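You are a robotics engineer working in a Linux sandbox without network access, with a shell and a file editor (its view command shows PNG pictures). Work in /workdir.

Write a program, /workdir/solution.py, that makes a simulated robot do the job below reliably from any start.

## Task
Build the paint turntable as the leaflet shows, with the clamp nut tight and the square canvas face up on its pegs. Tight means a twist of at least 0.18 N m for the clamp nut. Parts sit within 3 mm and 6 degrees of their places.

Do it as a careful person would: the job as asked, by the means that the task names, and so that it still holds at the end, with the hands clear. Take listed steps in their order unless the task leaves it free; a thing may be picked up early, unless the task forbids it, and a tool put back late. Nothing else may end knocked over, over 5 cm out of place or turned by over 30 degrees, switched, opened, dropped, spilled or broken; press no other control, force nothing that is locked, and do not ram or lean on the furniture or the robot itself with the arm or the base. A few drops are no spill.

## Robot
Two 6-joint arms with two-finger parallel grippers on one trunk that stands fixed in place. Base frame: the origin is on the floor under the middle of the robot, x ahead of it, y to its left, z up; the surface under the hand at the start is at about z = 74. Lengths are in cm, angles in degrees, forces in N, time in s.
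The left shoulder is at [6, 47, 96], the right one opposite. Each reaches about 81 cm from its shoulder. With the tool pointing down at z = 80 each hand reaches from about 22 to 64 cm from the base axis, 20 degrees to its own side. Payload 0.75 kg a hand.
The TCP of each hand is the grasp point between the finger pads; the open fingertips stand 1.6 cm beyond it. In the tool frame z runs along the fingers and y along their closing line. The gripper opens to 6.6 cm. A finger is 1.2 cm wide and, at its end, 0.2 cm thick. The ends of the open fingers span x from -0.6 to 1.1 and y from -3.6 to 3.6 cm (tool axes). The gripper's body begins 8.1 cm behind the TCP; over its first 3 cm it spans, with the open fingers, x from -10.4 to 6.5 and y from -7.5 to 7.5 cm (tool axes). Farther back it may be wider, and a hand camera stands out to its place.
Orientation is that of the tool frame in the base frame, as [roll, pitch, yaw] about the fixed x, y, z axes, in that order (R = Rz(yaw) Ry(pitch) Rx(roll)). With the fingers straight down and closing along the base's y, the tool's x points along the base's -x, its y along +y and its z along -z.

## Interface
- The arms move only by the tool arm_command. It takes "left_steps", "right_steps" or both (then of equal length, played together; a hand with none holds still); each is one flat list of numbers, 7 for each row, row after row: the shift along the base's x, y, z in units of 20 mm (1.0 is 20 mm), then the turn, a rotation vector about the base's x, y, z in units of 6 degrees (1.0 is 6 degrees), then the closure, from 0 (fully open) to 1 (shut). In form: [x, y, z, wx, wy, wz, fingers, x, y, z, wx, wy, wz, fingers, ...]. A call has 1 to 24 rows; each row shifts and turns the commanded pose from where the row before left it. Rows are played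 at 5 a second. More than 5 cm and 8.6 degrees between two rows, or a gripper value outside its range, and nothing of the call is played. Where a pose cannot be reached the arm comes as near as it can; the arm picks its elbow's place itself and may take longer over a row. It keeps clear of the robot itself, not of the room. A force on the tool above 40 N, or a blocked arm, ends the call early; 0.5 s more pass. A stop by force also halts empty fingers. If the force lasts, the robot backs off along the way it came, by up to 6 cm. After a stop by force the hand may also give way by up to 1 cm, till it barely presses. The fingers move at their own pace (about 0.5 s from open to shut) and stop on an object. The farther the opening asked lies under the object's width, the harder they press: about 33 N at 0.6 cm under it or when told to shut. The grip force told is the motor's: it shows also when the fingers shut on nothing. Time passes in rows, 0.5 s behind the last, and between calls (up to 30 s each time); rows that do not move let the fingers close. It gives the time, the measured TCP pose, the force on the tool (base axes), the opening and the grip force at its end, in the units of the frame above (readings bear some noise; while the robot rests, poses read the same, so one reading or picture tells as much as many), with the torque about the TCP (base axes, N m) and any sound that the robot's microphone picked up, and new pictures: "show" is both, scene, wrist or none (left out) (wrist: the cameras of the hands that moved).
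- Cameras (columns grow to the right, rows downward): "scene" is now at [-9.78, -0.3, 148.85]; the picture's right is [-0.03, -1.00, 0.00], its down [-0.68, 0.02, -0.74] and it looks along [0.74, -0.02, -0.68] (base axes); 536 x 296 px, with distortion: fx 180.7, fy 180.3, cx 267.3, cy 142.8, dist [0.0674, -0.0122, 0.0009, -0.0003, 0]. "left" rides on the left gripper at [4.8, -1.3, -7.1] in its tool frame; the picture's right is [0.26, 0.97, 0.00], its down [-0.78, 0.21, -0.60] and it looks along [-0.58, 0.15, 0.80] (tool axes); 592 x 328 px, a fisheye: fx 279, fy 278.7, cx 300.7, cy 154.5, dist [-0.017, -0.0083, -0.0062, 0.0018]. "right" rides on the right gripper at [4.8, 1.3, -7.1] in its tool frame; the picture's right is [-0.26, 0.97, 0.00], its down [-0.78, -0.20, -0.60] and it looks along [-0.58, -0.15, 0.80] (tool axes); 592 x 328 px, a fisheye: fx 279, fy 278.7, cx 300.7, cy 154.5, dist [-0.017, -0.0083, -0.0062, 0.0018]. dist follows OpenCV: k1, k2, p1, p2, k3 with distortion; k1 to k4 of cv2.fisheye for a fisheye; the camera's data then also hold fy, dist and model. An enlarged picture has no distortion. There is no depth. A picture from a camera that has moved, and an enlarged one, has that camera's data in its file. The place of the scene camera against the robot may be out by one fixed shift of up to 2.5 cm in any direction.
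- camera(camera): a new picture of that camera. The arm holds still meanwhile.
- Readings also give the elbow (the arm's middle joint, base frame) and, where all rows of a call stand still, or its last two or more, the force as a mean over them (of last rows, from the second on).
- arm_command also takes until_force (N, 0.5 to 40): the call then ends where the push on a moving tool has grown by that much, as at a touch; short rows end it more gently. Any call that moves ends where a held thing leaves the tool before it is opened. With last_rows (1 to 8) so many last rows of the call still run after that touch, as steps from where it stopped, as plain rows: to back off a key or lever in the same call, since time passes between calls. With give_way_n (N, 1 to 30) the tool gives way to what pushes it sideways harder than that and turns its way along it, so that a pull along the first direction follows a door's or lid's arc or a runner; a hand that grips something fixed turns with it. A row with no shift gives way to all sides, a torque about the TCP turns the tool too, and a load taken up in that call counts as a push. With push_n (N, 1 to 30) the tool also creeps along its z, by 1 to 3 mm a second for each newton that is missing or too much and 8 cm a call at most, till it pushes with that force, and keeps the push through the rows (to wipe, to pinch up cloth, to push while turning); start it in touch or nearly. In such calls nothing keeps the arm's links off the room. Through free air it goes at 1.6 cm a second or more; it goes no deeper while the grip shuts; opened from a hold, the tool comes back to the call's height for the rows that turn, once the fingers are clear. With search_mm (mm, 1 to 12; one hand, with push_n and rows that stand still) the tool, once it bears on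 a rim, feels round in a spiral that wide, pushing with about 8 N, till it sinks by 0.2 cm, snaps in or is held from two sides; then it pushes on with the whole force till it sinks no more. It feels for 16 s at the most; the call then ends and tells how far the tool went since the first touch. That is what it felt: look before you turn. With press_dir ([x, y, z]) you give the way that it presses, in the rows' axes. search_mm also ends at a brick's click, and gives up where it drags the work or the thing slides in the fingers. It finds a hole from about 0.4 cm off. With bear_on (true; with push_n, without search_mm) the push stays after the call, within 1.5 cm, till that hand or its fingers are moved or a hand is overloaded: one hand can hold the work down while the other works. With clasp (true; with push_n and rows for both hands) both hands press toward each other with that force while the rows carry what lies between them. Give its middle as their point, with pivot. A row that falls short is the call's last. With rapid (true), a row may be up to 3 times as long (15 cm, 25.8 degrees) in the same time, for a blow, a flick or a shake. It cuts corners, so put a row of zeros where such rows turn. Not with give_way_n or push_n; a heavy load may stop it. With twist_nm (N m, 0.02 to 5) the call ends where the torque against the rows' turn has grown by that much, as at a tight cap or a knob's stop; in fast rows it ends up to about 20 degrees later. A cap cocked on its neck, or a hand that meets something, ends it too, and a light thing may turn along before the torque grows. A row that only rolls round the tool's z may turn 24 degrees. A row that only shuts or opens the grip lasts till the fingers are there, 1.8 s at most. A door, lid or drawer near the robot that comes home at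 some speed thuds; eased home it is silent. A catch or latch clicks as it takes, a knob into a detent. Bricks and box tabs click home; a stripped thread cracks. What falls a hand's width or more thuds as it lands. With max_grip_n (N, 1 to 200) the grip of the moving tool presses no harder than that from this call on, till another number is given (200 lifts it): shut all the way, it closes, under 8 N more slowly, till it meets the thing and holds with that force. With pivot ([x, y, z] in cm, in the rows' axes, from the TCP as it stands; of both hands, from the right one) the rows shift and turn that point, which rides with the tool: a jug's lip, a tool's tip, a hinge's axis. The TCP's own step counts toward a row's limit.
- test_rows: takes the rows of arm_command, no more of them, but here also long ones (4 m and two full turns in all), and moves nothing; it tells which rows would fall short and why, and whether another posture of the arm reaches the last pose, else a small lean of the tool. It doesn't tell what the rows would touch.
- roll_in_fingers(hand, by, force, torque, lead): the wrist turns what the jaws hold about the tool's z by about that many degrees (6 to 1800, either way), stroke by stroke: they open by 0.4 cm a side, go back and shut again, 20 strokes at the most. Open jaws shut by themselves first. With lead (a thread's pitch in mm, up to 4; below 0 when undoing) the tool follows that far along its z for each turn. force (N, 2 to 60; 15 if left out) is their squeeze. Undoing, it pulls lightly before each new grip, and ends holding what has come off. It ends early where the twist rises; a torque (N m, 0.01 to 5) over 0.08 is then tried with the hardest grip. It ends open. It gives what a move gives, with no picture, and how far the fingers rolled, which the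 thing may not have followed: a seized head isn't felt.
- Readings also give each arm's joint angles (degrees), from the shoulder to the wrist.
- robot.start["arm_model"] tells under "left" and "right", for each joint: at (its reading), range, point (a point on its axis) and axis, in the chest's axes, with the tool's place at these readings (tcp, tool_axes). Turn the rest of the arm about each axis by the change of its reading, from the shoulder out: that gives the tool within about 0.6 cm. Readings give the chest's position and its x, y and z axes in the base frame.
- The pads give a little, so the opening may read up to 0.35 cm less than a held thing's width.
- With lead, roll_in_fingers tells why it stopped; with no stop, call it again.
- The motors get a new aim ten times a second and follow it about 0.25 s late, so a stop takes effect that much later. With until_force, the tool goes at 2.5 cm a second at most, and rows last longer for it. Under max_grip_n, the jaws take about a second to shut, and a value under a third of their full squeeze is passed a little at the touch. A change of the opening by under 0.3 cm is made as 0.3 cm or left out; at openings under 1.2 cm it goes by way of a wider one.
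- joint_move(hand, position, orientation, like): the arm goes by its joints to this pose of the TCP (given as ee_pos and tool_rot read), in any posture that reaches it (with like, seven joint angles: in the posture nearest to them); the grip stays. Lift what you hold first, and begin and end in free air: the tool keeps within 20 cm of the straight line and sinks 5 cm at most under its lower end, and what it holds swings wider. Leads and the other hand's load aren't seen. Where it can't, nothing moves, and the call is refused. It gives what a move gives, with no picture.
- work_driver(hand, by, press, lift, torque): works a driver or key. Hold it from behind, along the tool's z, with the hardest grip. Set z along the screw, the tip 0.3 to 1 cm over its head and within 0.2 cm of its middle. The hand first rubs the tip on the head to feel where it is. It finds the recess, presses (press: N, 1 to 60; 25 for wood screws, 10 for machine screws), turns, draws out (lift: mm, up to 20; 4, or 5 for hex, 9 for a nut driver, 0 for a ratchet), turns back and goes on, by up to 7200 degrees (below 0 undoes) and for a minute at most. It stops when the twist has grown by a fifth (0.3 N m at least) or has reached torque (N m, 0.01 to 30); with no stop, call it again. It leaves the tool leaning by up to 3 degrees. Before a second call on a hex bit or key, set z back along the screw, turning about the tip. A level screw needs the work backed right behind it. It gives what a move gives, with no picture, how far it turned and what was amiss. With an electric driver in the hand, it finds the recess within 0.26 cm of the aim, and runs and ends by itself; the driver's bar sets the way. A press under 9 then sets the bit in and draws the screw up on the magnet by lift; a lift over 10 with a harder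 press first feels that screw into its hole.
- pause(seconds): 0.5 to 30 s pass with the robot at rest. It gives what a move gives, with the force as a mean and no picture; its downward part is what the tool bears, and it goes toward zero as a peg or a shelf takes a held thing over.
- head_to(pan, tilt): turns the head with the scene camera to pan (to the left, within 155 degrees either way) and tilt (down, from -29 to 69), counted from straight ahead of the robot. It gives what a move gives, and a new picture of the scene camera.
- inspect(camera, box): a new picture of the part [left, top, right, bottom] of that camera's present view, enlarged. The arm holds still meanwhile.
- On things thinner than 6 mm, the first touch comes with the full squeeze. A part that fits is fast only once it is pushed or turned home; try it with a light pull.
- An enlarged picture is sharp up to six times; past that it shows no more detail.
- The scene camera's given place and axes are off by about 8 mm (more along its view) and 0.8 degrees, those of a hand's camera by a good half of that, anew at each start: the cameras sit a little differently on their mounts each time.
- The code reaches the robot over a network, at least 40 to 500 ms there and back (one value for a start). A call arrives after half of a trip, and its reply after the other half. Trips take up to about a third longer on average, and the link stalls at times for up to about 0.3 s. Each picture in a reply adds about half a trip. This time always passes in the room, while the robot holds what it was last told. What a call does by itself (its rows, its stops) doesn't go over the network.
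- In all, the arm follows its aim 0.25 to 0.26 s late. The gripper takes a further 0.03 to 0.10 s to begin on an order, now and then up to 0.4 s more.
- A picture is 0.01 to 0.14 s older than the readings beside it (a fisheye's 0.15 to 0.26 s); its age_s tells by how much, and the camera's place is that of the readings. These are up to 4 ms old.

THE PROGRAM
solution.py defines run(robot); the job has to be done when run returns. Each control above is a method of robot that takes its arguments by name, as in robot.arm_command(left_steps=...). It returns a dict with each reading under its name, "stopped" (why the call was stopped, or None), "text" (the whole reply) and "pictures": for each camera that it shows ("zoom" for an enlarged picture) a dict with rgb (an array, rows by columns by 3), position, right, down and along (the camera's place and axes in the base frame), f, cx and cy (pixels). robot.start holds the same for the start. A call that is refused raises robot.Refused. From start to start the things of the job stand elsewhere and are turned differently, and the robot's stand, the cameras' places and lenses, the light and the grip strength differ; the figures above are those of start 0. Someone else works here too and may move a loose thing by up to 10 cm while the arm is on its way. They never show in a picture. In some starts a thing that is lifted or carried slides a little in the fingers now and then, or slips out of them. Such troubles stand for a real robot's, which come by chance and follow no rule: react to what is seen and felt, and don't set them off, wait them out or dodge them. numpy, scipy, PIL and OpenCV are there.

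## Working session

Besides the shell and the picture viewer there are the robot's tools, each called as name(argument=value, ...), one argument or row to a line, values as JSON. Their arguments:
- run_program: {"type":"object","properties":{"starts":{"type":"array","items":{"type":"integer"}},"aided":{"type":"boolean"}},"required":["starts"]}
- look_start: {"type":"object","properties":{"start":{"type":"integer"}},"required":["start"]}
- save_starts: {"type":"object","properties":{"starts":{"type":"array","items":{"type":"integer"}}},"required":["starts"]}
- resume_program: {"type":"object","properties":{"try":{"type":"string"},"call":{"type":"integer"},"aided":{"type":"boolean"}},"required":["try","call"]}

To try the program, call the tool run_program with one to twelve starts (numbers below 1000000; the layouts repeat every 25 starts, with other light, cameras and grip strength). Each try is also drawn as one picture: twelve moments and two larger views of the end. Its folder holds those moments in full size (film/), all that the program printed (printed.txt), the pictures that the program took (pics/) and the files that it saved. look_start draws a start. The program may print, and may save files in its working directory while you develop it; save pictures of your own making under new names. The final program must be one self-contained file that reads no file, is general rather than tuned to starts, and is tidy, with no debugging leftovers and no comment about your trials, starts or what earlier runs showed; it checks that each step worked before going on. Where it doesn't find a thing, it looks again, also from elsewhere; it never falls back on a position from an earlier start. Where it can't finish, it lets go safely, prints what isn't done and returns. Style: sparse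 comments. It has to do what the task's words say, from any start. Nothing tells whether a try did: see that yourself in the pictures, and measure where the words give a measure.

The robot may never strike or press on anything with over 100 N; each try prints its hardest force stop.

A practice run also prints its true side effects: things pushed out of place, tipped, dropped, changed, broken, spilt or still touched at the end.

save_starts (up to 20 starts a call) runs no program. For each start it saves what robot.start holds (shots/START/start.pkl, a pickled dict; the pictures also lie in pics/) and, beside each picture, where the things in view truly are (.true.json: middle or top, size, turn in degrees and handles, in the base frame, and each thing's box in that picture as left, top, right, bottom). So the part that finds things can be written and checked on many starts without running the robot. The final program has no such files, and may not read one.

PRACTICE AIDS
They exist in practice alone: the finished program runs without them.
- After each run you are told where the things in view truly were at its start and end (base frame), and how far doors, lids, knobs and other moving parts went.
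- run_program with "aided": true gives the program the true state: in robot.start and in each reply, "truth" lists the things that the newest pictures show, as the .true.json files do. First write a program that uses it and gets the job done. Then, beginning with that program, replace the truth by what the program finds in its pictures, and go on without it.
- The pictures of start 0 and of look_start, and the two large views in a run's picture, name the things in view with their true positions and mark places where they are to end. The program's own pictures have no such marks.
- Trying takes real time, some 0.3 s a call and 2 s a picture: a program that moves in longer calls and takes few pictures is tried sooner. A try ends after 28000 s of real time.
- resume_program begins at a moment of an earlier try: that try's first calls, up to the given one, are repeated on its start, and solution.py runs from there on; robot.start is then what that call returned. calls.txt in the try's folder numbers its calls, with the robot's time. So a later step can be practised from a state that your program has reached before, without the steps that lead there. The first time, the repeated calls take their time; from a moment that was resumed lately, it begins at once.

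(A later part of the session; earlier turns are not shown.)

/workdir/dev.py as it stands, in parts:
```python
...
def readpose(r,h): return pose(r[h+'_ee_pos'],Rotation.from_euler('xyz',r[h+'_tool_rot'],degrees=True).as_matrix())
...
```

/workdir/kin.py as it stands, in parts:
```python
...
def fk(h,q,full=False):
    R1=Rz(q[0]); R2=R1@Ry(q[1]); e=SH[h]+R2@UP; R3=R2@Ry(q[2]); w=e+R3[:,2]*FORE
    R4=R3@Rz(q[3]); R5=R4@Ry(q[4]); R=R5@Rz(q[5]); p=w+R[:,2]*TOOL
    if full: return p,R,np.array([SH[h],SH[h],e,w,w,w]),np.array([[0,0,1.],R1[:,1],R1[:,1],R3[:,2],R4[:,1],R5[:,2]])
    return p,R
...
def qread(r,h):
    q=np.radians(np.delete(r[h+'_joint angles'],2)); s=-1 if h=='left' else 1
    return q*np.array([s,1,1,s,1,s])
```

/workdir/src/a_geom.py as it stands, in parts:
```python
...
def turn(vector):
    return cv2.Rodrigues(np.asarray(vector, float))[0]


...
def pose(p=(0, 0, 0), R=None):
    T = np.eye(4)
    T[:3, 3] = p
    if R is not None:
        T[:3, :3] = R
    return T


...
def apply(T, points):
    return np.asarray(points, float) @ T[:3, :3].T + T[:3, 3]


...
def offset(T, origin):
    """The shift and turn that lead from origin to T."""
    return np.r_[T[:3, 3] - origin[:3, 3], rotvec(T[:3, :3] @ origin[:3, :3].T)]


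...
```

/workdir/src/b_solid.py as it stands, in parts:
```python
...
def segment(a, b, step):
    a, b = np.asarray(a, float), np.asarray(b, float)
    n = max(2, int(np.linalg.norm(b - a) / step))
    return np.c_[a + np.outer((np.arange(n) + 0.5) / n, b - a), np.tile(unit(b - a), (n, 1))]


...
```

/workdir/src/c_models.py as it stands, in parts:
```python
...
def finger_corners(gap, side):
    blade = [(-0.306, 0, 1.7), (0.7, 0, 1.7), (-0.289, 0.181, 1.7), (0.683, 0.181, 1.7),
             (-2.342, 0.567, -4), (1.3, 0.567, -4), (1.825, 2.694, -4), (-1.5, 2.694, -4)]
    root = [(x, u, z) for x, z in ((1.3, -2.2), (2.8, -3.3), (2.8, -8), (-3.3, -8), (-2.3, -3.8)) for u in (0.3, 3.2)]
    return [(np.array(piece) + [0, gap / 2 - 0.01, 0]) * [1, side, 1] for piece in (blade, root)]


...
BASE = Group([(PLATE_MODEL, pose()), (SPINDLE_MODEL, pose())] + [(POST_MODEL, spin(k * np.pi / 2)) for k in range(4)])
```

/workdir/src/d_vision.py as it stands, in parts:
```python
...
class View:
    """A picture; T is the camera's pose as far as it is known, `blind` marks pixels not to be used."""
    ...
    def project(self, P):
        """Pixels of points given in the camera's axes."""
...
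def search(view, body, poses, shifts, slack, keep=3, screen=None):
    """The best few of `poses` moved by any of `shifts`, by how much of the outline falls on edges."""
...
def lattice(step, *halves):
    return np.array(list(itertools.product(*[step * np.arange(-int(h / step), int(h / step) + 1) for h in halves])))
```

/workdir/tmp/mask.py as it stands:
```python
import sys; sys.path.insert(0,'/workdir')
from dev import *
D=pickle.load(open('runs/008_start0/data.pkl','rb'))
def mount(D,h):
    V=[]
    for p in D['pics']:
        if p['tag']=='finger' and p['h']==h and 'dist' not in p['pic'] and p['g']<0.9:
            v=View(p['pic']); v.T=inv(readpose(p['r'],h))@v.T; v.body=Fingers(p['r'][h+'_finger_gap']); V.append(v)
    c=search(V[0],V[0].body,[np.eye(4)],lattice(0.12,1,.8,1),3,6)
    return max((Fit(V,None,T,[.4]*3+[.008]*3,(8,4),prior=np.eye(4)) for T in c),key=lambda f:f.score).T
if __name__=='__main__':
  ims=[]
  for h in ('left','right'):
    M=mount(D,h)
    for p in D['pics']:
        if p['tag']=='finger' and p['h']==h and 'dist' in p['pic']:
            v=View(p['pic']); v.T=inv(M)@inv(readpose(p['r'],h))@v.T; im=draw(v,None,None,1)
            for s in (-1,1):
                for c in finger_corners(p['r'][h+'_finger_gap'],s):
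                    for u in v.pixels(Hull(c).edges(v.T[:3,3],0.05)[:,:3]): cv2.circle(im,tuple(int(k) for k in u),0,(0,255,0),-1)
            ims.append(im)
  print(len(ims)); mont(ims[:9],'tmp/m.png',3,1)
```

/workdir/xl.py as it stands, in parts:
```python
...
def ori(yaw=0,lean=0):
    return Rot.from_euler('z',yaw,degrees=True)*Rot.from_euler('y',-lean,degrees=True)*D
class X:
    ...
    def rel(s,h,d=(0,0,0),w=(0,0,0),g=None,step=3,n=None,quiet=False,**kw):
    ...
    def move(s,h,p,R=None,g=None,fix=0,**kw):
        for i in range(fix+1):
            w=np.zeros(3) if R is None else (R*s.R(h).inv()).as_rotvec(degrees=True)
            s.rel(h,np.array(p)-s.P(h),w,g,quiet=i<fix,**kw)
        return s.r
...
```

View /workdir/tmp/m.png

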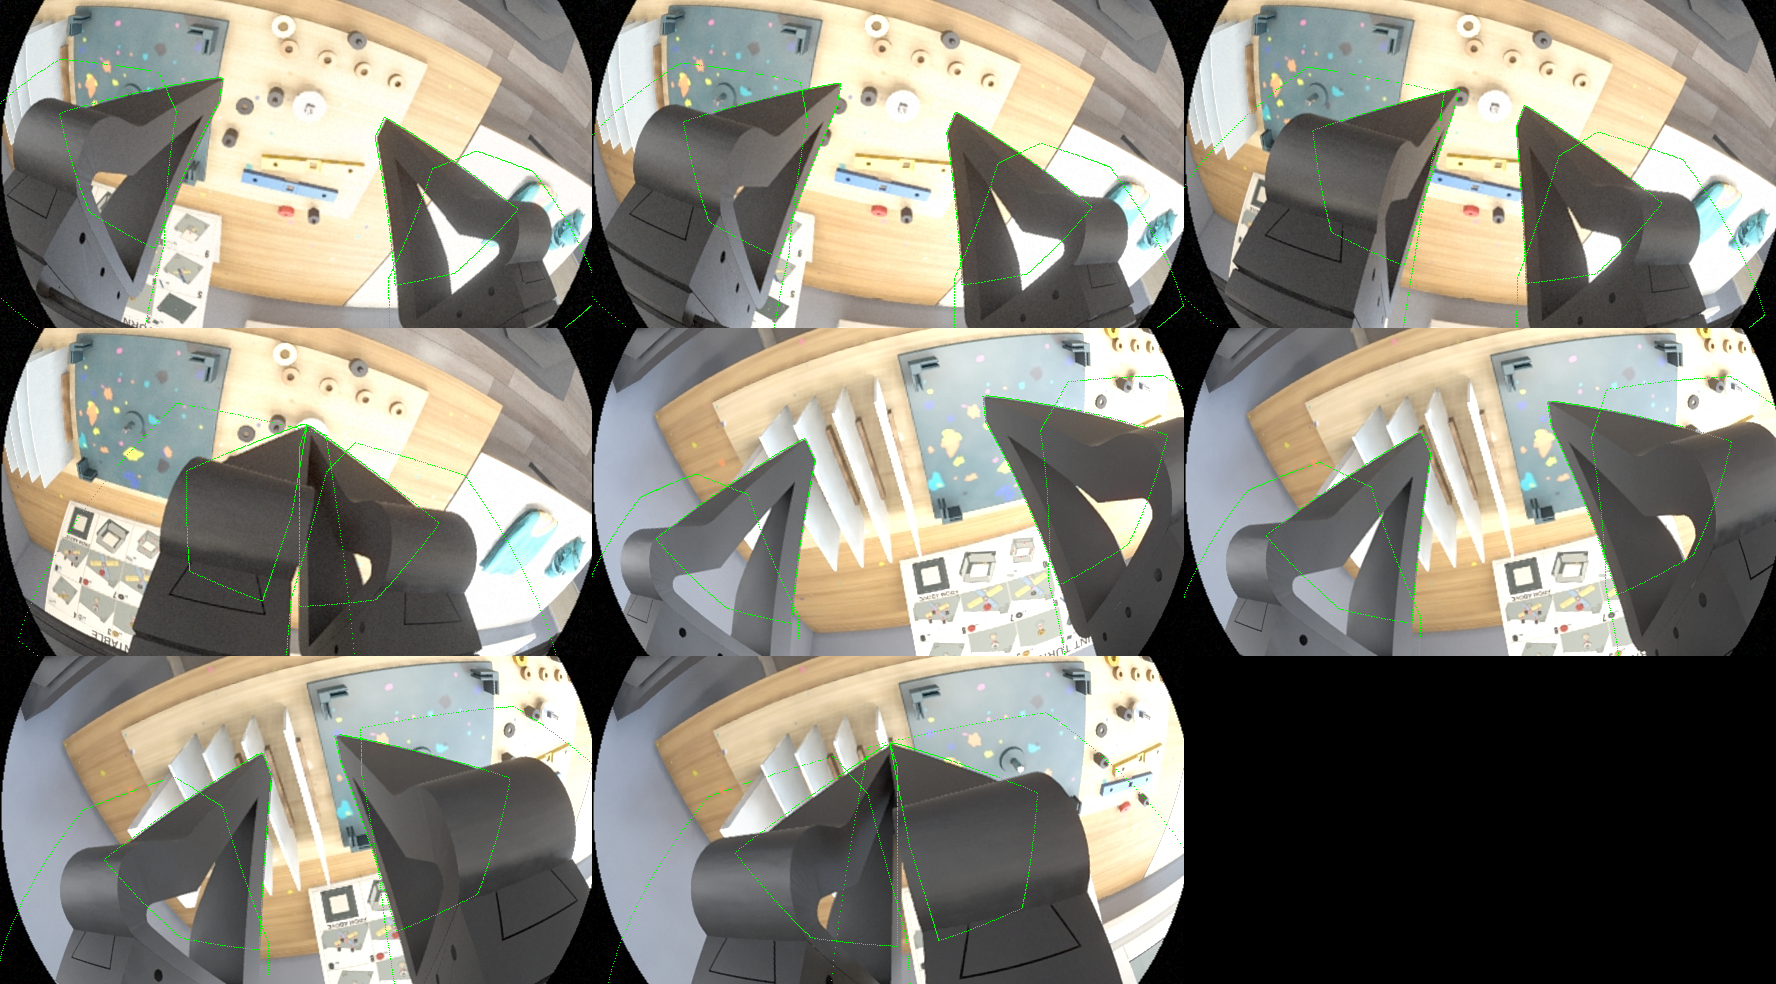

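```bash
cd /workdir; sed -i 's/root = \[.*/root = [(x, u, z) for x, z in ((1.5, -3.5), (2.1, -4.0), (2.2, -8), (-3.3, -8), (-2.3, -3.8)) for u in (0.5, 2.9)]/' src/c_models.py; python3 tmp/mask.py
cat > tmp/err.py <<'E'
import sys; sys.path.insert(0,'/workdir'); sys.path.insert(0,'/workdir/tmp')
from dev import *
from mask import mount
import kin
def blind(v,Tc,gap):
    old=v.T; v.T=Tc
    for s in (-1,1):
        for c in finger_corners(gap,s):
            pts=np.vstack([segment(a,b,0.3)[:,:3] for a,b in itertools.combinations(c,2)])
            P=apply(inv(Tc),pts); P=P[P[:,2]>0.3]
            cv2.fillConvexPoly(v.blind,cv2.convexHull(np.rint(v.project(P)).astype(np.int32)),1)
    v.blind=cv2.dilate(v.blind,np.ones((5,5),np.uint8)); v.T=old
def findbase(v,B):
    eye=v.T[:3,3]; rng=np.random.default_rng(0)
    poses=[pose(eye)@pose(R=turn(w))@pose(-eye)@B for w in lattice(3*DEG,6.1*DEG,6.1*DEG,6.1*DEG)[::2]]
    c=search(v,BASE,poses,lattice(0.5,1.6,1.6,1.1),4,5)
    F=max((Fit([v],BASE,T,[2,2,2,.1,.1,.1],(12,6)) for T in c),key=lambda f:f.score)
    return Fit([v],BASE,F.T,[2,2,2,.1,.1,.1],(4,))
if __name__=='__main__':
  out=[]
  for s in [int(a) for a in sys.argv[1:]]:
    D=pickle.load(open(f'runs/008_start{s}/data.pkl','rb')); B=pose(np.r_[D['base'][:2],BOARD])
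    for h in ('left','right'):
        M=mount(D,h); print(s,h,offset(M,np.eye(4))*[1,1,1,57.3,57.3,57.3])
        for p in D['pics']:
            if p['tag']=='base' and p['h']==h:
                v=View(p['pic']); Tr=readpose(p['r'],h); Tc=inv(M)@inv(Tr)@v.T
                v.T=Tr@Tc; blind(v,Tc,p['r'][h+'_finger_gap'])
                F=findbase(v,B); Tt=B@inv(F.T)@Tr; E=offset(Tt,Tr); R=Tr[:3,:3]
                print('  ',round(F.score,2),Tr[:3,3],kin.qread(p['r'],h)/DEG,'world',E*[1,1,1,57.3,57.3,57.3],'tool',R.T@E[:3],R.T@E[3:]/DEG)
                out.append(dict(s=s,h=h,Tr=Tr,Tt=Tt,q=kin.qread(p['r'],h),score=F.score,r=p['r']))
    pickle.dump([o for o in out if o['s']==s],open(f'tmp/err{s}.pkl','wb'))
E
export OMP_NUM_THREADS=1; (python3 tmp/err.py 0 1 > tmp/e1.txt &  python3 tmp/err.py 3 4 > tmp/e2.txt; wait); cat tmp/e1.txt
```

```text
8
0 left [-0.19  0.23  0.77 -0.29  0.    0.02]
   0.72 [32.3   4.41 94.8 ] [-57.2  23.8  78.8  -3.   68.3  11.9] world [ 0.05  0.43 -0.05 -0.7   2.06  1.53] tool [ 0.38  0.2  -0.02] [ 1.88  0.09 -1.87]
   0.7 [35.29 -7.68 94.02] [-65.9  46.   44.   13.2  72.1 -38.2] world [-0.06  0.59 -0.32 -0.04  1.96  1.31] tool [0.43 0.48 0.17] [ 0.44  1.67 -1.61]
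   0.73 [35.08  0.61 98.99] [-62.2  36.5  50.   11.8  87.6 -58.7] world [-0.15  0.33 -0.05  0.01  2.23  1.22] tool [0.18 0.32 0.02] [-0.15  2.25 -1.17]
   0.71 [38.14  3.53 97.85] [-53.7  31.3  60.6   0.6  78.4  -6.6] world [-0.14  0.51  0.01 -0.81  1.93  1.12] tool [ 0.46  0.24 -0.1 ] [ 1.75  0.71 -1.45]
   0.73 [46.98  6.33 96.61] [-45.3  37.6  52.7   1.5  76.1  -9. ] world [-0.17  0.57 -0.02 -1.27  1.85  0.94] tool [ 0.47  0.35 -0.1 ] [ 1.84  0.72 -1.43]
   0.7 [37.72  4.1  96.  ] [-55.3  24.9  76.    5.3  62.1 -17.9] world [-0.15  0.63 -0.22 -0.89  1.81  1.51] tool [0.56 0.39 0.05] [ 1.29  0.84 -2.  ]
   0.7 [30.9   3.   97.09] [-65.   21.2  79.7  12.5  66.3 -43.8] world [-0.17  0.56 -0.2  -0.09  1.94  1.67] tool [0.44 0.44 0.08] [ 0.36  1.73 -1.85]
   0.69 [45.97  5.43 92.4 ] [-45.9  40.1  56.   -0.8  72.5   0.6] world [-0.01  0.54  0.01 -1.27  2.03  1.08] tool [ 0.38  0.37 -0.09] [ 2.08  0.47 -1.53]
   0.69 [40.76  2.48 94.15] [-53.2  32.4  67.    3.8  63.8 -14.3] world [-0.08  0.59 -0.13 -0.88  1.88  1.4 ] tool [ 0.46  0.4  -0.01] [ 1.39  0.86 -1.9 ]
   0.79 [48.78  6.35 92.86] [-44.9  41.   53.9   4.3  70.8 -18.9] world [-0.13  0.44 -0.02 -1.04  1.9   1.45] tool [ 0.31  0.33 -0.07] [ 1.35  1.21 -1.87]
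   0.7 [29.83  1.78 97.31] [-61.5  40.7  45.   -2.  102.6  -8.9] world [ 0.07  0.68 -0.02 -0.88  2.04  0.6 ] tool [0.49 0.47 0.09] [ 2.22  0.53 -0.28]
   0.71 [27.93  4.46 94.99] [-60.9  29.8  68.4  -4.3  87.4 -44.6] world [-0.25  0.33  0.   -0.07  1.71  1.12] tool [0.33 0.25 0.04] [ 0.67  1.64 -1.02]
   0.7 [30.54  6.79 92.38] [-60.5  19.6  90.4   5.1  60.8 -28.4] world [-0.14  0.48 -0.24 -0.24  1.67  1.96] tool [0.42 0.32 0.16] [ 0.76  1.24 -2.14]
   0.69 [29.59 -7.37 92.89] [-75.2  44.9  50.   27.5  76.1 -74. ] world [-0.01  0.58 -0.49  0.5   1.87  1.73] tool [0.3  0.57 0.4 ] [-1.09  1.92 -1.37]
   0.71 [39.61  2.51 92.56] [-55.2  35.6  63.8   6.7  69.6 -25.9] world [-0.13  0.62 -0.17 -0.87  1.85  1.42] tool [0.46 0.46 0.08] [ 1.35  1.18 -1.73]
   0.69 [39.34  2.37 92.46] [-54.7  35.5  63.9   4.5  69.6 -25.5] world [-0.09  0.58 -0.1  -0.75  1.89  1.38] tool [0.38 0.45 0.01] [ 1.28  1.24 -1.69]
   0.71 [40.1   2.74 92.93] [-54.7  35.5  63.3   6.9  70.  -24.9] world [-0.07  0.64 -0.1  -0.82  2.07  1.31] tool [0.41 0.51 0.03] [ 1.45  1.38 -1.64]
   0.71 [39.74  2.8  92.49] [-54.9  35.5  64.1   6.6  69.7 -28.5] world [-0.06  0.6  -0.07 -0.78  2.01  1.34] tool [0.34 0.5  0.  ] [ 1.3   1.43 -1.64]
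   0.7 [39.69  2.78 92.5 ] [-54.8  35.4  64.2   6.2  69.7 -28.4] world [-0.11  0.56 -0.11 -0.68  1.96  1.41] tool [0.38 0.44 0.03] [ 1.19  1.43 -1.69]
   0.71 [38.82  2.81 91.79] [-55.9  35.4  65.4   7.5  69.8 -27.9] world [-0.14  0.61 -0.15 -0.71  1.87  1.46] tool [0.44 0.45 0.08] [ 1.22  1.32 -1.7 ]
0 right [ 0.46  0.19  0.11 -0.42  0.25  0.01]
   0.71 [41.27 -8.65 99.53] [48.8 19.2 78.7 -4.2 62.  13.1] world [-0.25 -0.27  0.17  2.2   1.02  0.25] tool [ 0.28 -0.06 -0.29] [-2.31 -0.51  0.59]
   0.74 [46.42 -9.67 95.89] [43.9 25.  77.1 -4.1 55.6 11.7] world [-0.56 -0.26  0.21  2.07  0.07 -0.05] tool [ 0.48  0.1  -0.43] [-1.6  -1.09  0.71]
   0.73 [ 45.06  -8.52 100.06] [46.  23.3 71.8 -4.3 62.6 12.2] world [-0.72 -0.28  0.19  2.18  0.05  0.34] tool [ 0.62  0.19 -0.46] [-1.81 -1.21  0.38]
   0.7 [46.3  -3.11 98.79] [49.9 31.4 62.4 -8.5 59.8 19. ] world [-0.29 -0.96  0.02  2.92  0.74  1.26] tool [ 0.67 -0.65 -0.38] [-3.1  -0.98  0.19]
   0.72 [36.59 -0.69 96.71] [ 66.3  33.9  62.9 -29.2  74.7  76.1] world [-0.47 -0.09 -0.3   0.77  2.05  0.7 ] tool [ 0.55 -0.12  0.03] [-0.89  2.1  -0.31]
   0.69 [ 36.33 -10.93  93.4 ] [52.9 15.1 96.3 -8.9 52.6 28. ] world [-0.43 -0.34  0.01  2.19  0.94 -0.29] tool [ 0.51 -0.09 -0.18] [-2.18 -0.25  1.  ]
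   0.74 [ 44.65 -13.39  95.05] [ 46.   19.2  88.7 -16.4  52.3  40.7] world [-0.3  -0.08  0.16  1.66  1.4  -0.43] tool [ 0.22 -0.01 -0.27] [-1.58  0.98  1.19]
   0.74 [35.3  -5.5  99.52] [54.  35.6 49.6  2.  98.9 21.1] world [-0.26 -0.05  0.3   2.54  1.57  0.92] tool [ 0.27  0.1  -0.27] [-2.9  -0.07 -1.16]
   0.68 [ 36.91 -14.24  92.33] [46.2 26.2 79.5  1.1 81.3  2.3] world [-0.47 -0.11 -0.05  2.93  0.71 -0.05] tool [0.41 0.25 0.11] [-2.59 -1.51 -0.29]
   0.74 [33.28 -2.93 96.07] [ 64.3  23.7  78.7 -17.6  64.5  54.6] world [-0.56 -0.16 -0.05  1.25  1.61  0.33] tool [ 0.56 -0.   -0.17] [-1.64  1.21  0.29]
   0.72 [36.62 -9.83 98.87] [51.  23.8 70.4 -1.1 83.8 32.2] world [-0.42 -0.05  0.18  2.51  1.29  0.63] tool [ 0.4   0.09 -0.19] [-2.82  0.42 -0.52]
   0.79 [ 47.49 -11.33  97.  ] [41.2 35.4 55.  -1.3 82.5 14.8] world [-0.28 -0.07  0.23  2.52  0.82  0.47] tool [ 0.25  0.07 -0.26] [-2.66 -0.38 -0.14]
   0.71 [39.15 -2.73 93.96] [54.7 40.6 51.3 -4.4 84.4 49.4] world [-0.31  0.03  0.23  2.08  1.61  0.53] tool [ 0.28  0.06 -0.26] [-2.27  1.4  -0.31]
   0.71 [ 34.83 -12.13  95.7 ] [50.2 22.5 78.7  0.4 82.2 -9. ] world [-0.36 -0.27 -0.02  3.15  1.22  0.15] tool [0.41 0.17 0.05] [-2.65 -2.07 -0.33]
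   0.73 [39.87 -9.79 93.68] [49.8 21.9 84.8 -6.2 59.4 21.1] world [-0.52 -0.37  0.01  2.41  0.73 -0.  ] tool [ 0.62 -0.05 -0.18] [-2.36 -0.62  0.64]
   0.73 [40.12 -9.86 93.54] [49.  21.9 85.2 -4.8 58.5 20.6] world [-0.39 -0.35  0.1   2.42  0.76 -0.03] tool [ 0.47 -0.1  -0.23] [-2.38 -0.57  0.67]
   0.72 [39.91 -9.94 93.73] [49.  21.9 84.7 -4.2 59.7 19.7] world [-0.45 -0.39  0.08  2.57  0.58 -0.02] tool [ 0.55 -0.1  -0.23] [-2.42 -0.83  0.62]
   0.72 [39.69 -9.38 93.84] [49.2 21.8 84.6 -3.1 58.9 19.7] world [-0.4  -0.32  0.13  2.34  0.76 -0.07] tool [ 0.46 -0.07 -0.26] [-2.31 -0.56  0.66]
   0.73 [ 39.82 -10.67  93.35] [49.2 21.8 85.4 -6.2 60.6 21.4] world [-0.45 -0.27  0.05  2.42  0.85 -0.11] tool [ 0.5  -0.01 -0.17] [-2.42 -0.48  0.71]
   0.72 [ 39.53 -10.04  93.2 ] [49.  21.8 85.7 -3.6 59.1 22.2] world [-0.41 -0.36  0.12  2.52  0.75  0.07] tool [ 0.48 -0.12 -0.25] [-2.52 -0.54  0.52]
1 left [ 0.37 -0.28 -0.73  0.67  0.37  0.24]
   0.75 [32.76 -0.69 94.87] [-59.7  33.5  62.6  -2.8  74.4  11.4] world [ 0.18  1.16 -0.05  0.96  1.84 -4.67] tool [ 1.03  0.55 -0.14] [2.19 1.59 4.34]
   0.72 [37.68 -0.75 96.19] [-58.   33.4  61.5   4.7  67.9 -16.9] world [ 0.09  1.17 -0.18  1.72  1.57 -4.32] tool [ 0.74  0.93 -0.06] [1.1  2.35 4.17]
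   0.71 [30.94 -2.18 96.8 ] [-67.2  31.2  64.   12.   71.9 -42.8] world [ 0.11  1.14 -0.17  2.36  1.71 -3.91] tool [0.45 1.07 0.05] [-0.11  2.57  4.15]
   0.73 [41.08 -2.29 95.5 ] [-55.9  41.7  48.3   4.4  72.3 -15.3] world [ 0.12  1.1  -0.11  1.7   1.75 -4.48] tool [ 0.63  0.9  -0.1 ] [1.29 2.47 4.27]
   0.73 [28.29 -0.61 94.57] [-63.3  41.2  49.3  -4.3  94.4 -47.6] world [ 0.14  0.99  0.22  0.35  2.56 -4.76] tool [ 0.16  0.99 -0.19] [-0.17  2.5   4.8 ]
   0.72 [30.73  1.78 92.05] [-63.2  28.3  77.    5.3  65.9 -29.4] world [ 0.11  1.04 -0.17  1.74  1.78 -4.05] tool [0.54 0.91 0.08] [0.34 2.45 4.06]
   0.71 [41.87  2.23 93.92] [-52.6  32.1  68.7   4.2  59.  -13.9] world [ 0.1   1.06 -0.22  1.74  1.61 -4.17] tool [ 0.65  0.88 -0.02] [1.19 2.4  3.98]
   0.74 [36.72  0.2  96.31] [-62.4  38.6  52.   16.4  82.7 -67.7] world [-0.03  0.94 -0.06  2.25  2.25 -3.94] tool [-0.02  0.94  0.08] [-1.09  2.06  4.49]
   0.73 [45.7  -0.45 98.39] [-49.1  37.5  52.4  -3.3  63.8   5.6] world [ 0.08  0.98 -0.18  1.71  1.14 -4.5 ] tool [ 0.75  0.65 -0.18] [1.93 2.12 4.03]
   0.73 [30.48  0.51 97.21] [-62.9  34.1  56.5   1.7  87.1 -34. ] world [ 0.15  1.07  0.03  0.97  2.39 -4.59] tool [ 0.39  1.01 -0.05] [0.54 2.55 4.58]
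   0.76 [41.99 -0.19 95.06] [-58.   37.   59.2  17.7  65.2 -46.1] world [ 0.14  1.02 -0.24  2.71  1.89 -3.41] tool [0.24 1.02 0.14] [-0.41  2.61  3.95]
   0.74 [28.13  2.45 98.38] [-68.5  15.4  87.2  14.5  58.6 -38.2] world [ 0.17  1.2  -0.41  2.7   0.96 -3.47] tool [0.68 1.07 0.17] [-0.13  2.35  3.84]
   0.71 [41.45 -0.74 92.06] [-57.2  38.8  60.9  12.9  62.1 -36.2] world [ 0.1   1.14 -0.26  2.17  1.65 -3.82] tool [0.47 1.07 0.1 ] [0.25 2.42 4.02]
   0.71 [36.47  2.45 99.33] [-61.3  21.9  76.8  18.1  60.2 -41.5] world [ 0.02  1.19 -0.44  2.79  1.2  -3.34] tool [0.64 1.07 0.17] [-0.24  2.28  3.89]
   0.72 [38.98 -3.14 93.5 ] [-58.3  46.1  43.1   5.   78.5 -26.7] world [ 0.07  1.08 -0.05  1.54  1.97 -4.44] tool [ 0.51  0.95 -0.09] [0.75 2.56 4.34]
   0.72 [38.97 -3.83 93.71] [-58.7  46.3  42.5   5.1  77.4 -29.8] world [ 0.04  0.99 -0.05  1.7   1.81 -4.36] tool [ 0.44  0.88 -0.1 ] [0.5  2.6  4.26]
   0.73 [39.59 -2.74 93.45] [-58.7  46.4  42.9   8.3  78.8 -29. ] world [ 0.1   1.06 -0.05  1.79  2.17 -4.36] tool [ 0.45  0.96 -0.04] [0.67 2.66 4.41]
   0.72 [39.04 -4.02 93.48] [-58.7  46.4  42.9   5.   76.4 -27.3] world [ 0.16  1.1  -0.05  1.67  1.87 -4.37] tool [ 0.44  1.02 -0.11] [0.7  2.63 4.24]
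   0.72 [39.67 -2.82 93.42] [-58.2  46.3  43.    7.1  78.3 -29. ] world [ 0.05  0.98 -0.06  1.59  2.19 -4.51] tool [ 0.44  0.87 -0.05] [0.83 2.67 4.45]
   0.72 [39.84 -3.03 94.49] [-58.1  46.3  41.2   6.7  79.3 -28.7] world [ 0.08  1.09 -0.1   1.77  2.01 -4.46] tool [ 0.48  0.99 -0.03] [0.62 2.66 4.43]
1 right [ 0.11 -0.1   0.19 -0.01  0.49  0.18]
   0.7 [ 41.21 -13.75  99.4 ] [44.7 12.2 89.1 -3.9 58.7 11.4] world [-0.29 -0.51  0.09  1.58  2.32 -3.82] tool [ 0.46 -0.26 -0.27] [-1.13  0.99  4.5 ]
   0.75 [ 46.53 -14.8   95.88] [39.5 18.7 87.3 -3.4 51.6  9.9] world [-0.37 -0.3   0.07  1.39  2.07 -4.18] tool [ 0.4  -0.06 -0.25] [-0.47  1.01  4.74]
   0.71 [ 44.91 -13.76 100.09] [41.9 16.1 82.8 -4.  59.1 11.4] world [-0.19 -0.41  0.06  1.63  2.5  -4.01] tool [ 0.33 -0.24 -0.21] [-0.97  1.24  4.75]
   0.71 [ 44.46 -11.92  95.56] [41.1 38.  52.9  3.5 92.3 50.3] world [-0.1  -0.21  0.42  0.34  2.34 -3.53] tool [ 0.1  -0.22 -0.41] [-0.25  2.38  3.51]
   0.67 [46.49 -7.81 97.76] [46.3 24.9 74.8 -7.7 54.5 18.1] world [-0.26 -0.33 -0.03  1.35  2.27 -4.1 ] tool [ 0.36 -0.14 -0.15] [-0.23  1.21  4.72]
   0.7 [36.52 -5.81 96.75] [ 63.8  24.   79.3 -29.7  68.   77.6] world [-0.29 -0.55 -0.13  1.41  1.49 -4.16] tool [ 0.28 -0.57 -0.01] [0.95 1.6  4.25]
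   0.72 [ 36.36 -16.26  93.49] [ 48.8   8.2 106.1  -9.7  49.6  29.2] world [-0.39 -0.63 -0.06  1.5   1.77 -4.21] tool [ 0.61 -0.4  -0.13] [-0.69  0.99  4.66]
   0.72 [ 44.24 -18.51  94.96] [ 41.7  12.8  98.3 -15.9  48.9  38.6] world [-0.18 -0.32  0.01  1.58  2.13 -4.62] tool [ 0.21 -0.28 -0.11] [0.09 1.77 5.02]
   0.7 [ 35.3  -10.7   99.39] [50.3 25.3 67.1  1.9 91.9 18.7] world [-0.27 -0.39  0.33  0.2   1.71 -3.56] tool [ 0.45 -0.19 -0.3 ] [-1.35  1.32  3.47]
   0.68 [ 36.97 -19.31  92.36] [41.4 19.6 90.1  0.9 77.2  0.6] world [-0.43 -0.36  0.02  0.57  0.87 -4.04] tool [0.56 0.01 0.05] [-1.47  0.24  3.9 ]
   0.71 [33.19 -8.32 95.53] [ 61.3  15.5  92.3 -17.8  59.5  54.3] world [-0.33 -0.51  0.01  0.97  1.9  -4.25] tool [ 0.42 -0.42 -0.17] [0.18 1.64 4.46]
   0.72 [ 36.34 -15.04  98.91] [46.8 15.4 83.2 -0.7 79.3 29. ] world [-0.38 -0.35  0.24  0.68  1.77 -3.69] tool [ 0.46 -0.22 -0.26] [-1.05  1.45  3.74]
   0.77 [ 47.34 -16.65  96.94] [36.6 27.5 68.5 -0.9 77.4 11.6] world [-0.38 -0.36  0.19  1.31  1.71 -3.73] tool [ 0.47 -0.16 -0.25] [-1.46  0.96  3.94]
   0.69 [39.21 -7.92 93.81] [51.1 30.4 69.6 -3.9 76.1 46.3] world [-0.31 -0.31  0.25  0.59  1.93 -3.87] tool [ 0.32 -0.28 -0.29] [-0.39  1.85  3.94]
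   0.71 [ 39.25 -15.19  93.05] [44.5 15.7 95.2 -2.2 57.2 15.1] world [-0.29 -0.5   0.06  1.23  1.8  -4.  ] tool [ 0.49 -0.28 -0.17] [-1.1   0.85  4.34]
   0.71 [ 39.76 -14.92  93.86] [44.8 15.  94.9 -3.5 56.2 18.1] world [-0.3  -0.52  0.02  1.44  1.93 -4.01] tool [ 0.49 -0.32 -0.15] [-1.13  0.94  4.44]
   0.71 [ 40.09 -14.91  93.85] [44.5 15.  95.1 -3.6 55.1 15.9] world [-0.32 -0.5   0.03  1.44  1.91 -4.04] tool [ 0.5  -0.27 -0.17] [-1.06  0.87  4.48]
   0.71 [ 39.94 -14.77  93.8 ] [44.8 14.9 95.3 -3.7 54.8 16.2] world [-0.31 -0.57  0.07  1.41  1.94 -4.01] tool [ 0.52 -0.33 -0.21] [-1.06  0.91  4.46]
   0.7 [ 39.6  -14.33  93.85] [44.9 14.9 95.2 -2.1 54.8 15.4] world [-0.39 -0.51  0.02  1.36  1.94 -4.19] tool [ 0.57 -0.24 -0.18] [-0.99  0.82  4.64]
   0.72 [ 39.5  -14.82  93.81] [44.7 14.9 95.1 -2.3 56.1 17.5] world [-0.33 -0.43  0.06  1.29  1.93 -4.  ] tool [ 0.47 -0.22 -0.18] [-1.02  0.93  4.41]
```

View /workdir/tmp/m.png

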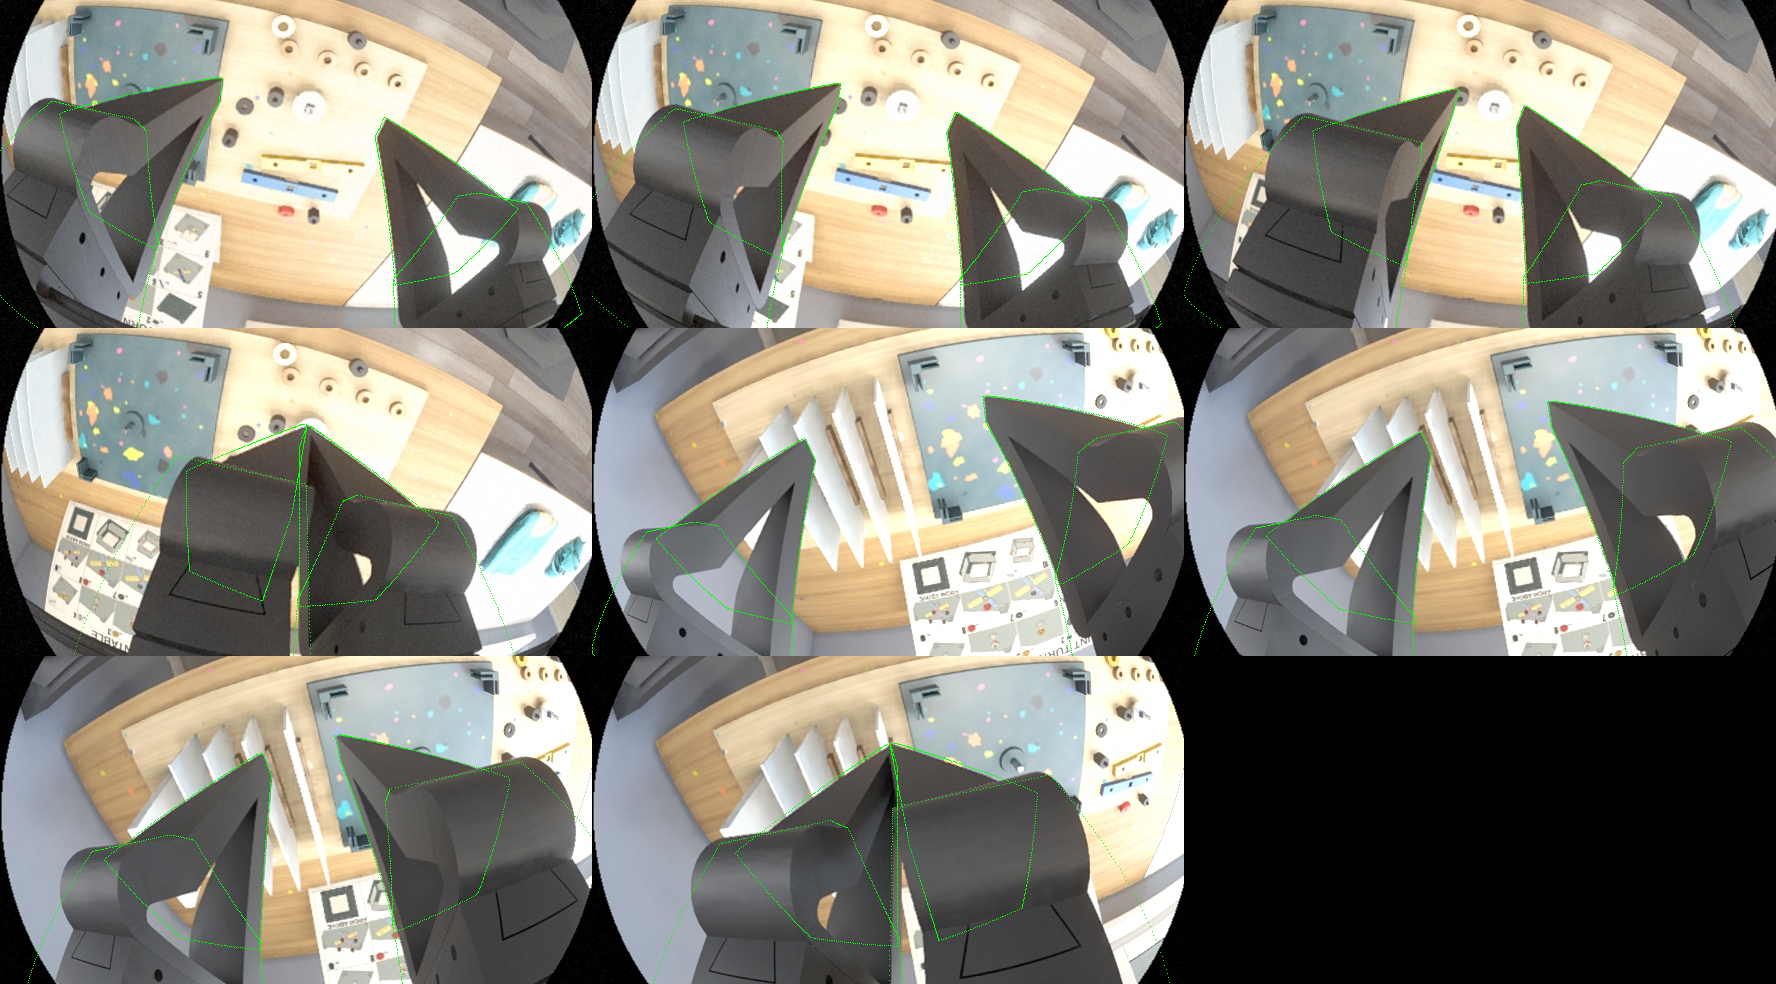

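```bash
cd /workdir; cat > tmp/err2.py <<'E'
import sys; sys.path.insert(0,'/workdir')
from dev import *
import kin
def feats(o,mode):
    p,R,pts,ax=kin.fk(o['h'],o['q'],True); p=o['Tr'][:3,3]
    Jq=np.r_[np.cross(ax,p-pts).T,ax.T]
    tool=np.block([[R,0*R],[0*R,R]]); world=np.eye(6)
    rotonly=np.r_[0*ax.T,ax.T]; posonly=np.r_[np.cross(ax,p-pts).T,0*ax.T]
    return np.hstack([dict(q=Jq,t=tool,w=world,r=rotonly,p=posonly)[m] for m in mode])
W=np.array([1,1,1,20,20,20])
for mode in ('t','w','q','tw','qt','rp','qtw'):
  res=[]
  for s in (0,1,3,4):
    O=pickle.load(open(f'tmp/err{s}.pkl','rb'))
    for h in ('left','right'):
        oo=[o for o in O if o['h']==h and o['score']>0.6]
        A=np.vstack([feats(o,mode)*W[:,None] for o in oo]); b=np.hstack([offset(o['Tt'],o['Tr'])*W for o in oo])
        x=np.linalg.solve(A.T@A+np.eye(A.shape[1])*1e-2,A.T@b); r=(b-A@x).reshape(-1,6)/W*[1,1,1,57.3,57.3,57.3]; res.append(r)
        if mode in('q','qt'): print(mode,s,h,len(oo),x[:6]/DEG,x[6:]*([1,1,1,57.3,57.3,57.3] if len(x)>6 else 1),r.std(0))
  print(mode,'rms',np.sqrt((np.vstack(res)**2).mean(0)))
E
python3 tmp/err2.py
```

```text
t rms [0.2  0.14 0.12 0.61 0.68 0.49]
w rms [0.11 0.14 0.14 0.47 0.4  0.37]
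q 0 left 20 [ 0.9  -0.59  1.05 -1.99  0.16 -0.18] [] [0.09 0.1  0.07 0.26 0.13 0.18]
q 0 right 20 [-0.75 -1.73  2.62  2.54 -2.14 -1.32] [] [0.13 0.2  0.09 0.32 0.25 0.27]
q 1 left 20 [ 1.27 -0.59  0.85 -2.06  1.55  6.02] [] [0.07 0.09 0.05 0.15 0.25 0.12]
q 1 right 20 [-0.66 -0.57  0.52  1.65  0.77  2.98] [] [0.09 0.11 0.07 0.19 0.24 0.19]
q 3 left 20 [-0.82  0.06  0.1   2.27  0.41 -5.25] [] [0.13 0.17 0.08 0.27 0.26 0.15]
q 3 right 20 [-0.1   0.93 -1.5  -2.32  4.05 -2.95] [] [0.14 0.19 0.17 0.23 0.19 0.22]
q 4 left 20 [-0.74 -0.67  1.27  1.65 -1.27 -2.66] [] [0.07 0.11 0.06 0.16 0.1  0.13]
q 4 right 20 [-0.92 -0.96  1.42  1.78 -0.1  -2.06] [] [0.06 0.12 0.06 0.18 0.14 0.19]
q rms [0.1  0.14 0.09 0.23 0.21 0.19]
tw rms [0.1  0.12 0.13 0.24 0.27 0.34]
qt 0 left 20 [ 1.02  0.09 -0.08 -2.38  0.82 -8.53] [ 0.19  0.1  -0.09 -0.23 -0.44  8.62] [0.06 0.07 0.08 0.15 0.12 0.1 ]
qt 0 right 20 [-1.1  -0.91  1.55  2.91 -1.72 -6.4 ] [ 0.34  0.08 -0.24  0.19 -0.37  4.58] [0.12 0.15 0.11 0.25 0.24 0.23]
qt 1 left 20 [ 1.07 -0.24  0.37 -1.44  1.86 -4.66] [ 0.06  0.04 -0.08  0.62  0.13 10.32] [0.06 0.08 0.06 0.13 0.14 0.1 ]
qt 1 right 20 [ -0.78  -0.48   0.51   1.9    0.54 -58.02] [ 0.07 -0.02 -0.08  0.29  0.04 60.79] [0.07 0.09 0.08 0.19 0.21 0.18]
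qt 3 left 20 [ -0.34   0.34   0.46   1.98  -0.26 -14.93] [ 0.17 -0.23 -0.51 -0.19 -0.2  10.12] [0.11 0.12 0.09 0.2  0.26 0.19]
qt 3 right 20 [-0.2   0.35 -0.33 -2.4   3.01  0.67] [-0.17  0.19 -0.09  0.22  0.53 -3.62] [0.11 0.16 0.16 0.24 0.21 0.17]
qt 4 left 20 [ -0.65  -0.02   0.29   1.54  -0.81 -10.52] [ 0.19  0.04 -0.15 -0.02 -0.23  7.99] [0.05 0.06 0.07 0.12 0.1  0.11]
qt 4 right 20 [ -1.01  -0.73   0.98   1.99   0.14 -38.23] [ 0.11 -0.03  0.02  0.19 -0.12 36.02] [0.05 0.1  0.06 0.16 0.13 0.15]
qt rms [0.08 0.11 0.09 0.19 0.19 0.16]
rp rms [0.09 0.12 0.09 0.21 0.19 0.15]
qtw rms [0.07 0.08 0.06 0.17 0.18 0.15]
```

```bash
cd /workdir
python3 - <<'E'
from dev import *
for L in pickle.load(open('runs/011_start0/data.pkl','rb')):
    T=[View(p).T for k,p in L]
    print(*[offset(T[k],T[-1])*[1,1,1,57,57,57] for k in (0,4,5)])
E
cat > solution.py <<'E'
import sys; sys.path.insert(0,'/workdir')
from xl import *
import kin
def run(robot):
    x=X(robot); out=[]; x.say=lambda *a:None
    x.move('left',[25,45,110],D)
    h='right'
    x.move(h,[40,-10,94],ori(45,10),step=4)
    robot.pause(seconds=20)
    q=kin.qread(x.r,h)
    def rec(tag):
        for k,w in enumerate((0.5,1,2,4,8,16)):
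            r=robot.pause(seconds=w); p=robot.camera(camera=h)['pictures'][h]
            if k in (0,2,3,4,5): out.append(dict(tag=tag,t=r['clock']-x.r['clock'],pic=p,q=q.copy(),r={k:v for k,v in r.items() if k not in('pictures','text','truth')}))
    rec('start')
    for j in range(6):
        for d in (3,-3):
            p0,R0=kin.fk(h,q); q[j]+=np.radians(d); p1,R1=kin.fk(h,q)
            x.rel(h,p1-p0,Rot.from_matrix(R1@R0.T).as_rotvec(degrees=True),n=3)
            rec((j,d))
    pickle.dump(out,open('data.pkl','wb'))
E
```

```text
[ 0.03  0.06  0.17  0.1  -0.14  0.05] [ 0.02  0.05  0.14  0.08 -0.1   0.04] [ 0.01  0.02  0.05  0.05 -0.05  0.02]
[-0.01 -0.06 -0.27 -0.26  0.25  0.  ] [ 0.   -0.04 -0.22 -0.2   0.2   0.01] [ 0.01 -0.03 -0.1  -0.12  0.07  0.02]
[-0.05 -0.08 -0.18 -0.18  0.14 -0.02] [-0.04 -0.07 -0.15 -0.14  0.12  0.01] [-0.03 -0.04 -0.05 -0.05  0.05  0.02]
[ 0.05  0.04  0.13  0.09 -0.16 -0.  ] [ 0.03  0.03  0.09  0.07 -0.12 -0.  ] [ 0.03  0.01  0.05  0.05 -0.06 -0.  ]
[-0.08 -0.04 -0.06 -0.09  0.05  0.04] [-0.06 -0.03 -0.04 -0.06  0.05  0.04] [-0.03 -0.01 -0.01 -0.03  0.01  0.01]
[-0.09 -0.04 -0.04 -0.07  0.06 -0.03] [-0.07 -0.03 -0.04 -0.06  0.05 -0.03] [-0.03 -0.02 -0.02 -0.02  0.03 -0.  ]
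```

run_program(
  starts=[0],
  aided=true,
)

```text
start 0: the program ran to its end; ended at 533 s after 171 calls; force stops 0; side effects: none; picture: runs/012_start0/film.png
truly, at the start (base frame, cm): thrust bearing middle [30.4, 17.9, 75.4], turned 171.0 degrees; turntable hub middle [40.3, 24.5, 77.5], turned -90.0 degrees; turntable arm middle [51.3, 28.6, 75.5], turned -80.0 degrees; turntable arm middle [56.8, 26.0, 75.5], turned -90.0 degrees; thick washer middle [43.8, 15.3, 75.1], turned 20.0 degrees; canvas peg middle [40.2, 19.5, 77.0], turned -88.0 degrees; canvas peg middle [61.5, 31.9, 77.0], turned -167.0 degrees; canvas peg middle [48.7, 14.2, 77.0], turned -155.0 degrees; canvas peg middle [29.1, 27.6, 77.0], turned 117.0 degrees; square canvas middle [45.8, -41.6, 82.5], turned -90.0 degrees; splash wall middle [45.8, -21.9, 80.4], turned 0.0 degrees; splash wall middle [45.8, -26.4, 80.4], turned 0.0 degrees; splash wall middle [45.8, -30.9, 80.4], turned 0.0 degrees; splash wall middle [45.8, -35.4, 80.4], turned 0.0 degrees; clamp nut middle [63.6, 27.0, 75.2], turned 63.0 degrees; turntable base middle [45.8, -4.0, 77.2], turned -90.0 degrees
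truly, at the end (base frame, cm): thrust bearing middle [30.4, 17.9, 75.4], turned 171.0 degrees; turntable hub middle [40.3, 24.5, 77.5], turned -90.0 degrees; turntable arm middle [51.3, 28.6, 75.5], turned -80.0 degrees; turntable arm middle [56.8, 26.0, 75.5], turned -90.0 degrees; thick washer middle [43.8, 15.3, 75.1], turned 20.0 degrees; canvas peg middle [40.2, 19.5, 77.0], turned -88.0 degrees; canvas peg middle [61.5, 31.9, 77.0], turned -167.0 degrees; canvas peg middle [48.7, 14.2, 77.0], turned -155.0 degrees; canvas peg middle [29.1, 27.6, 77.0], turned 117.0 degrees; square canvas middle [45.8, -41.6, 82.5], turned -90.0 degrees; splash wall middle [45.8, -21.9, 80.4], turned 0.0 degrees; splash wall middle [45.8, -26.4, 80.4], turned 0.0 degrees; splash wall middle [45.8, -30.9, 80.4], turned 0.0 degrees; splash wall middle [45.8, -35.4, 80.4], turned 0.0 degrees; clamp nut middle [63.6, 27.0, 75.2], turned 63.0 degrees; turntable base middle [45.8, -4.0, 77.2], turned -90.0 degrees
```

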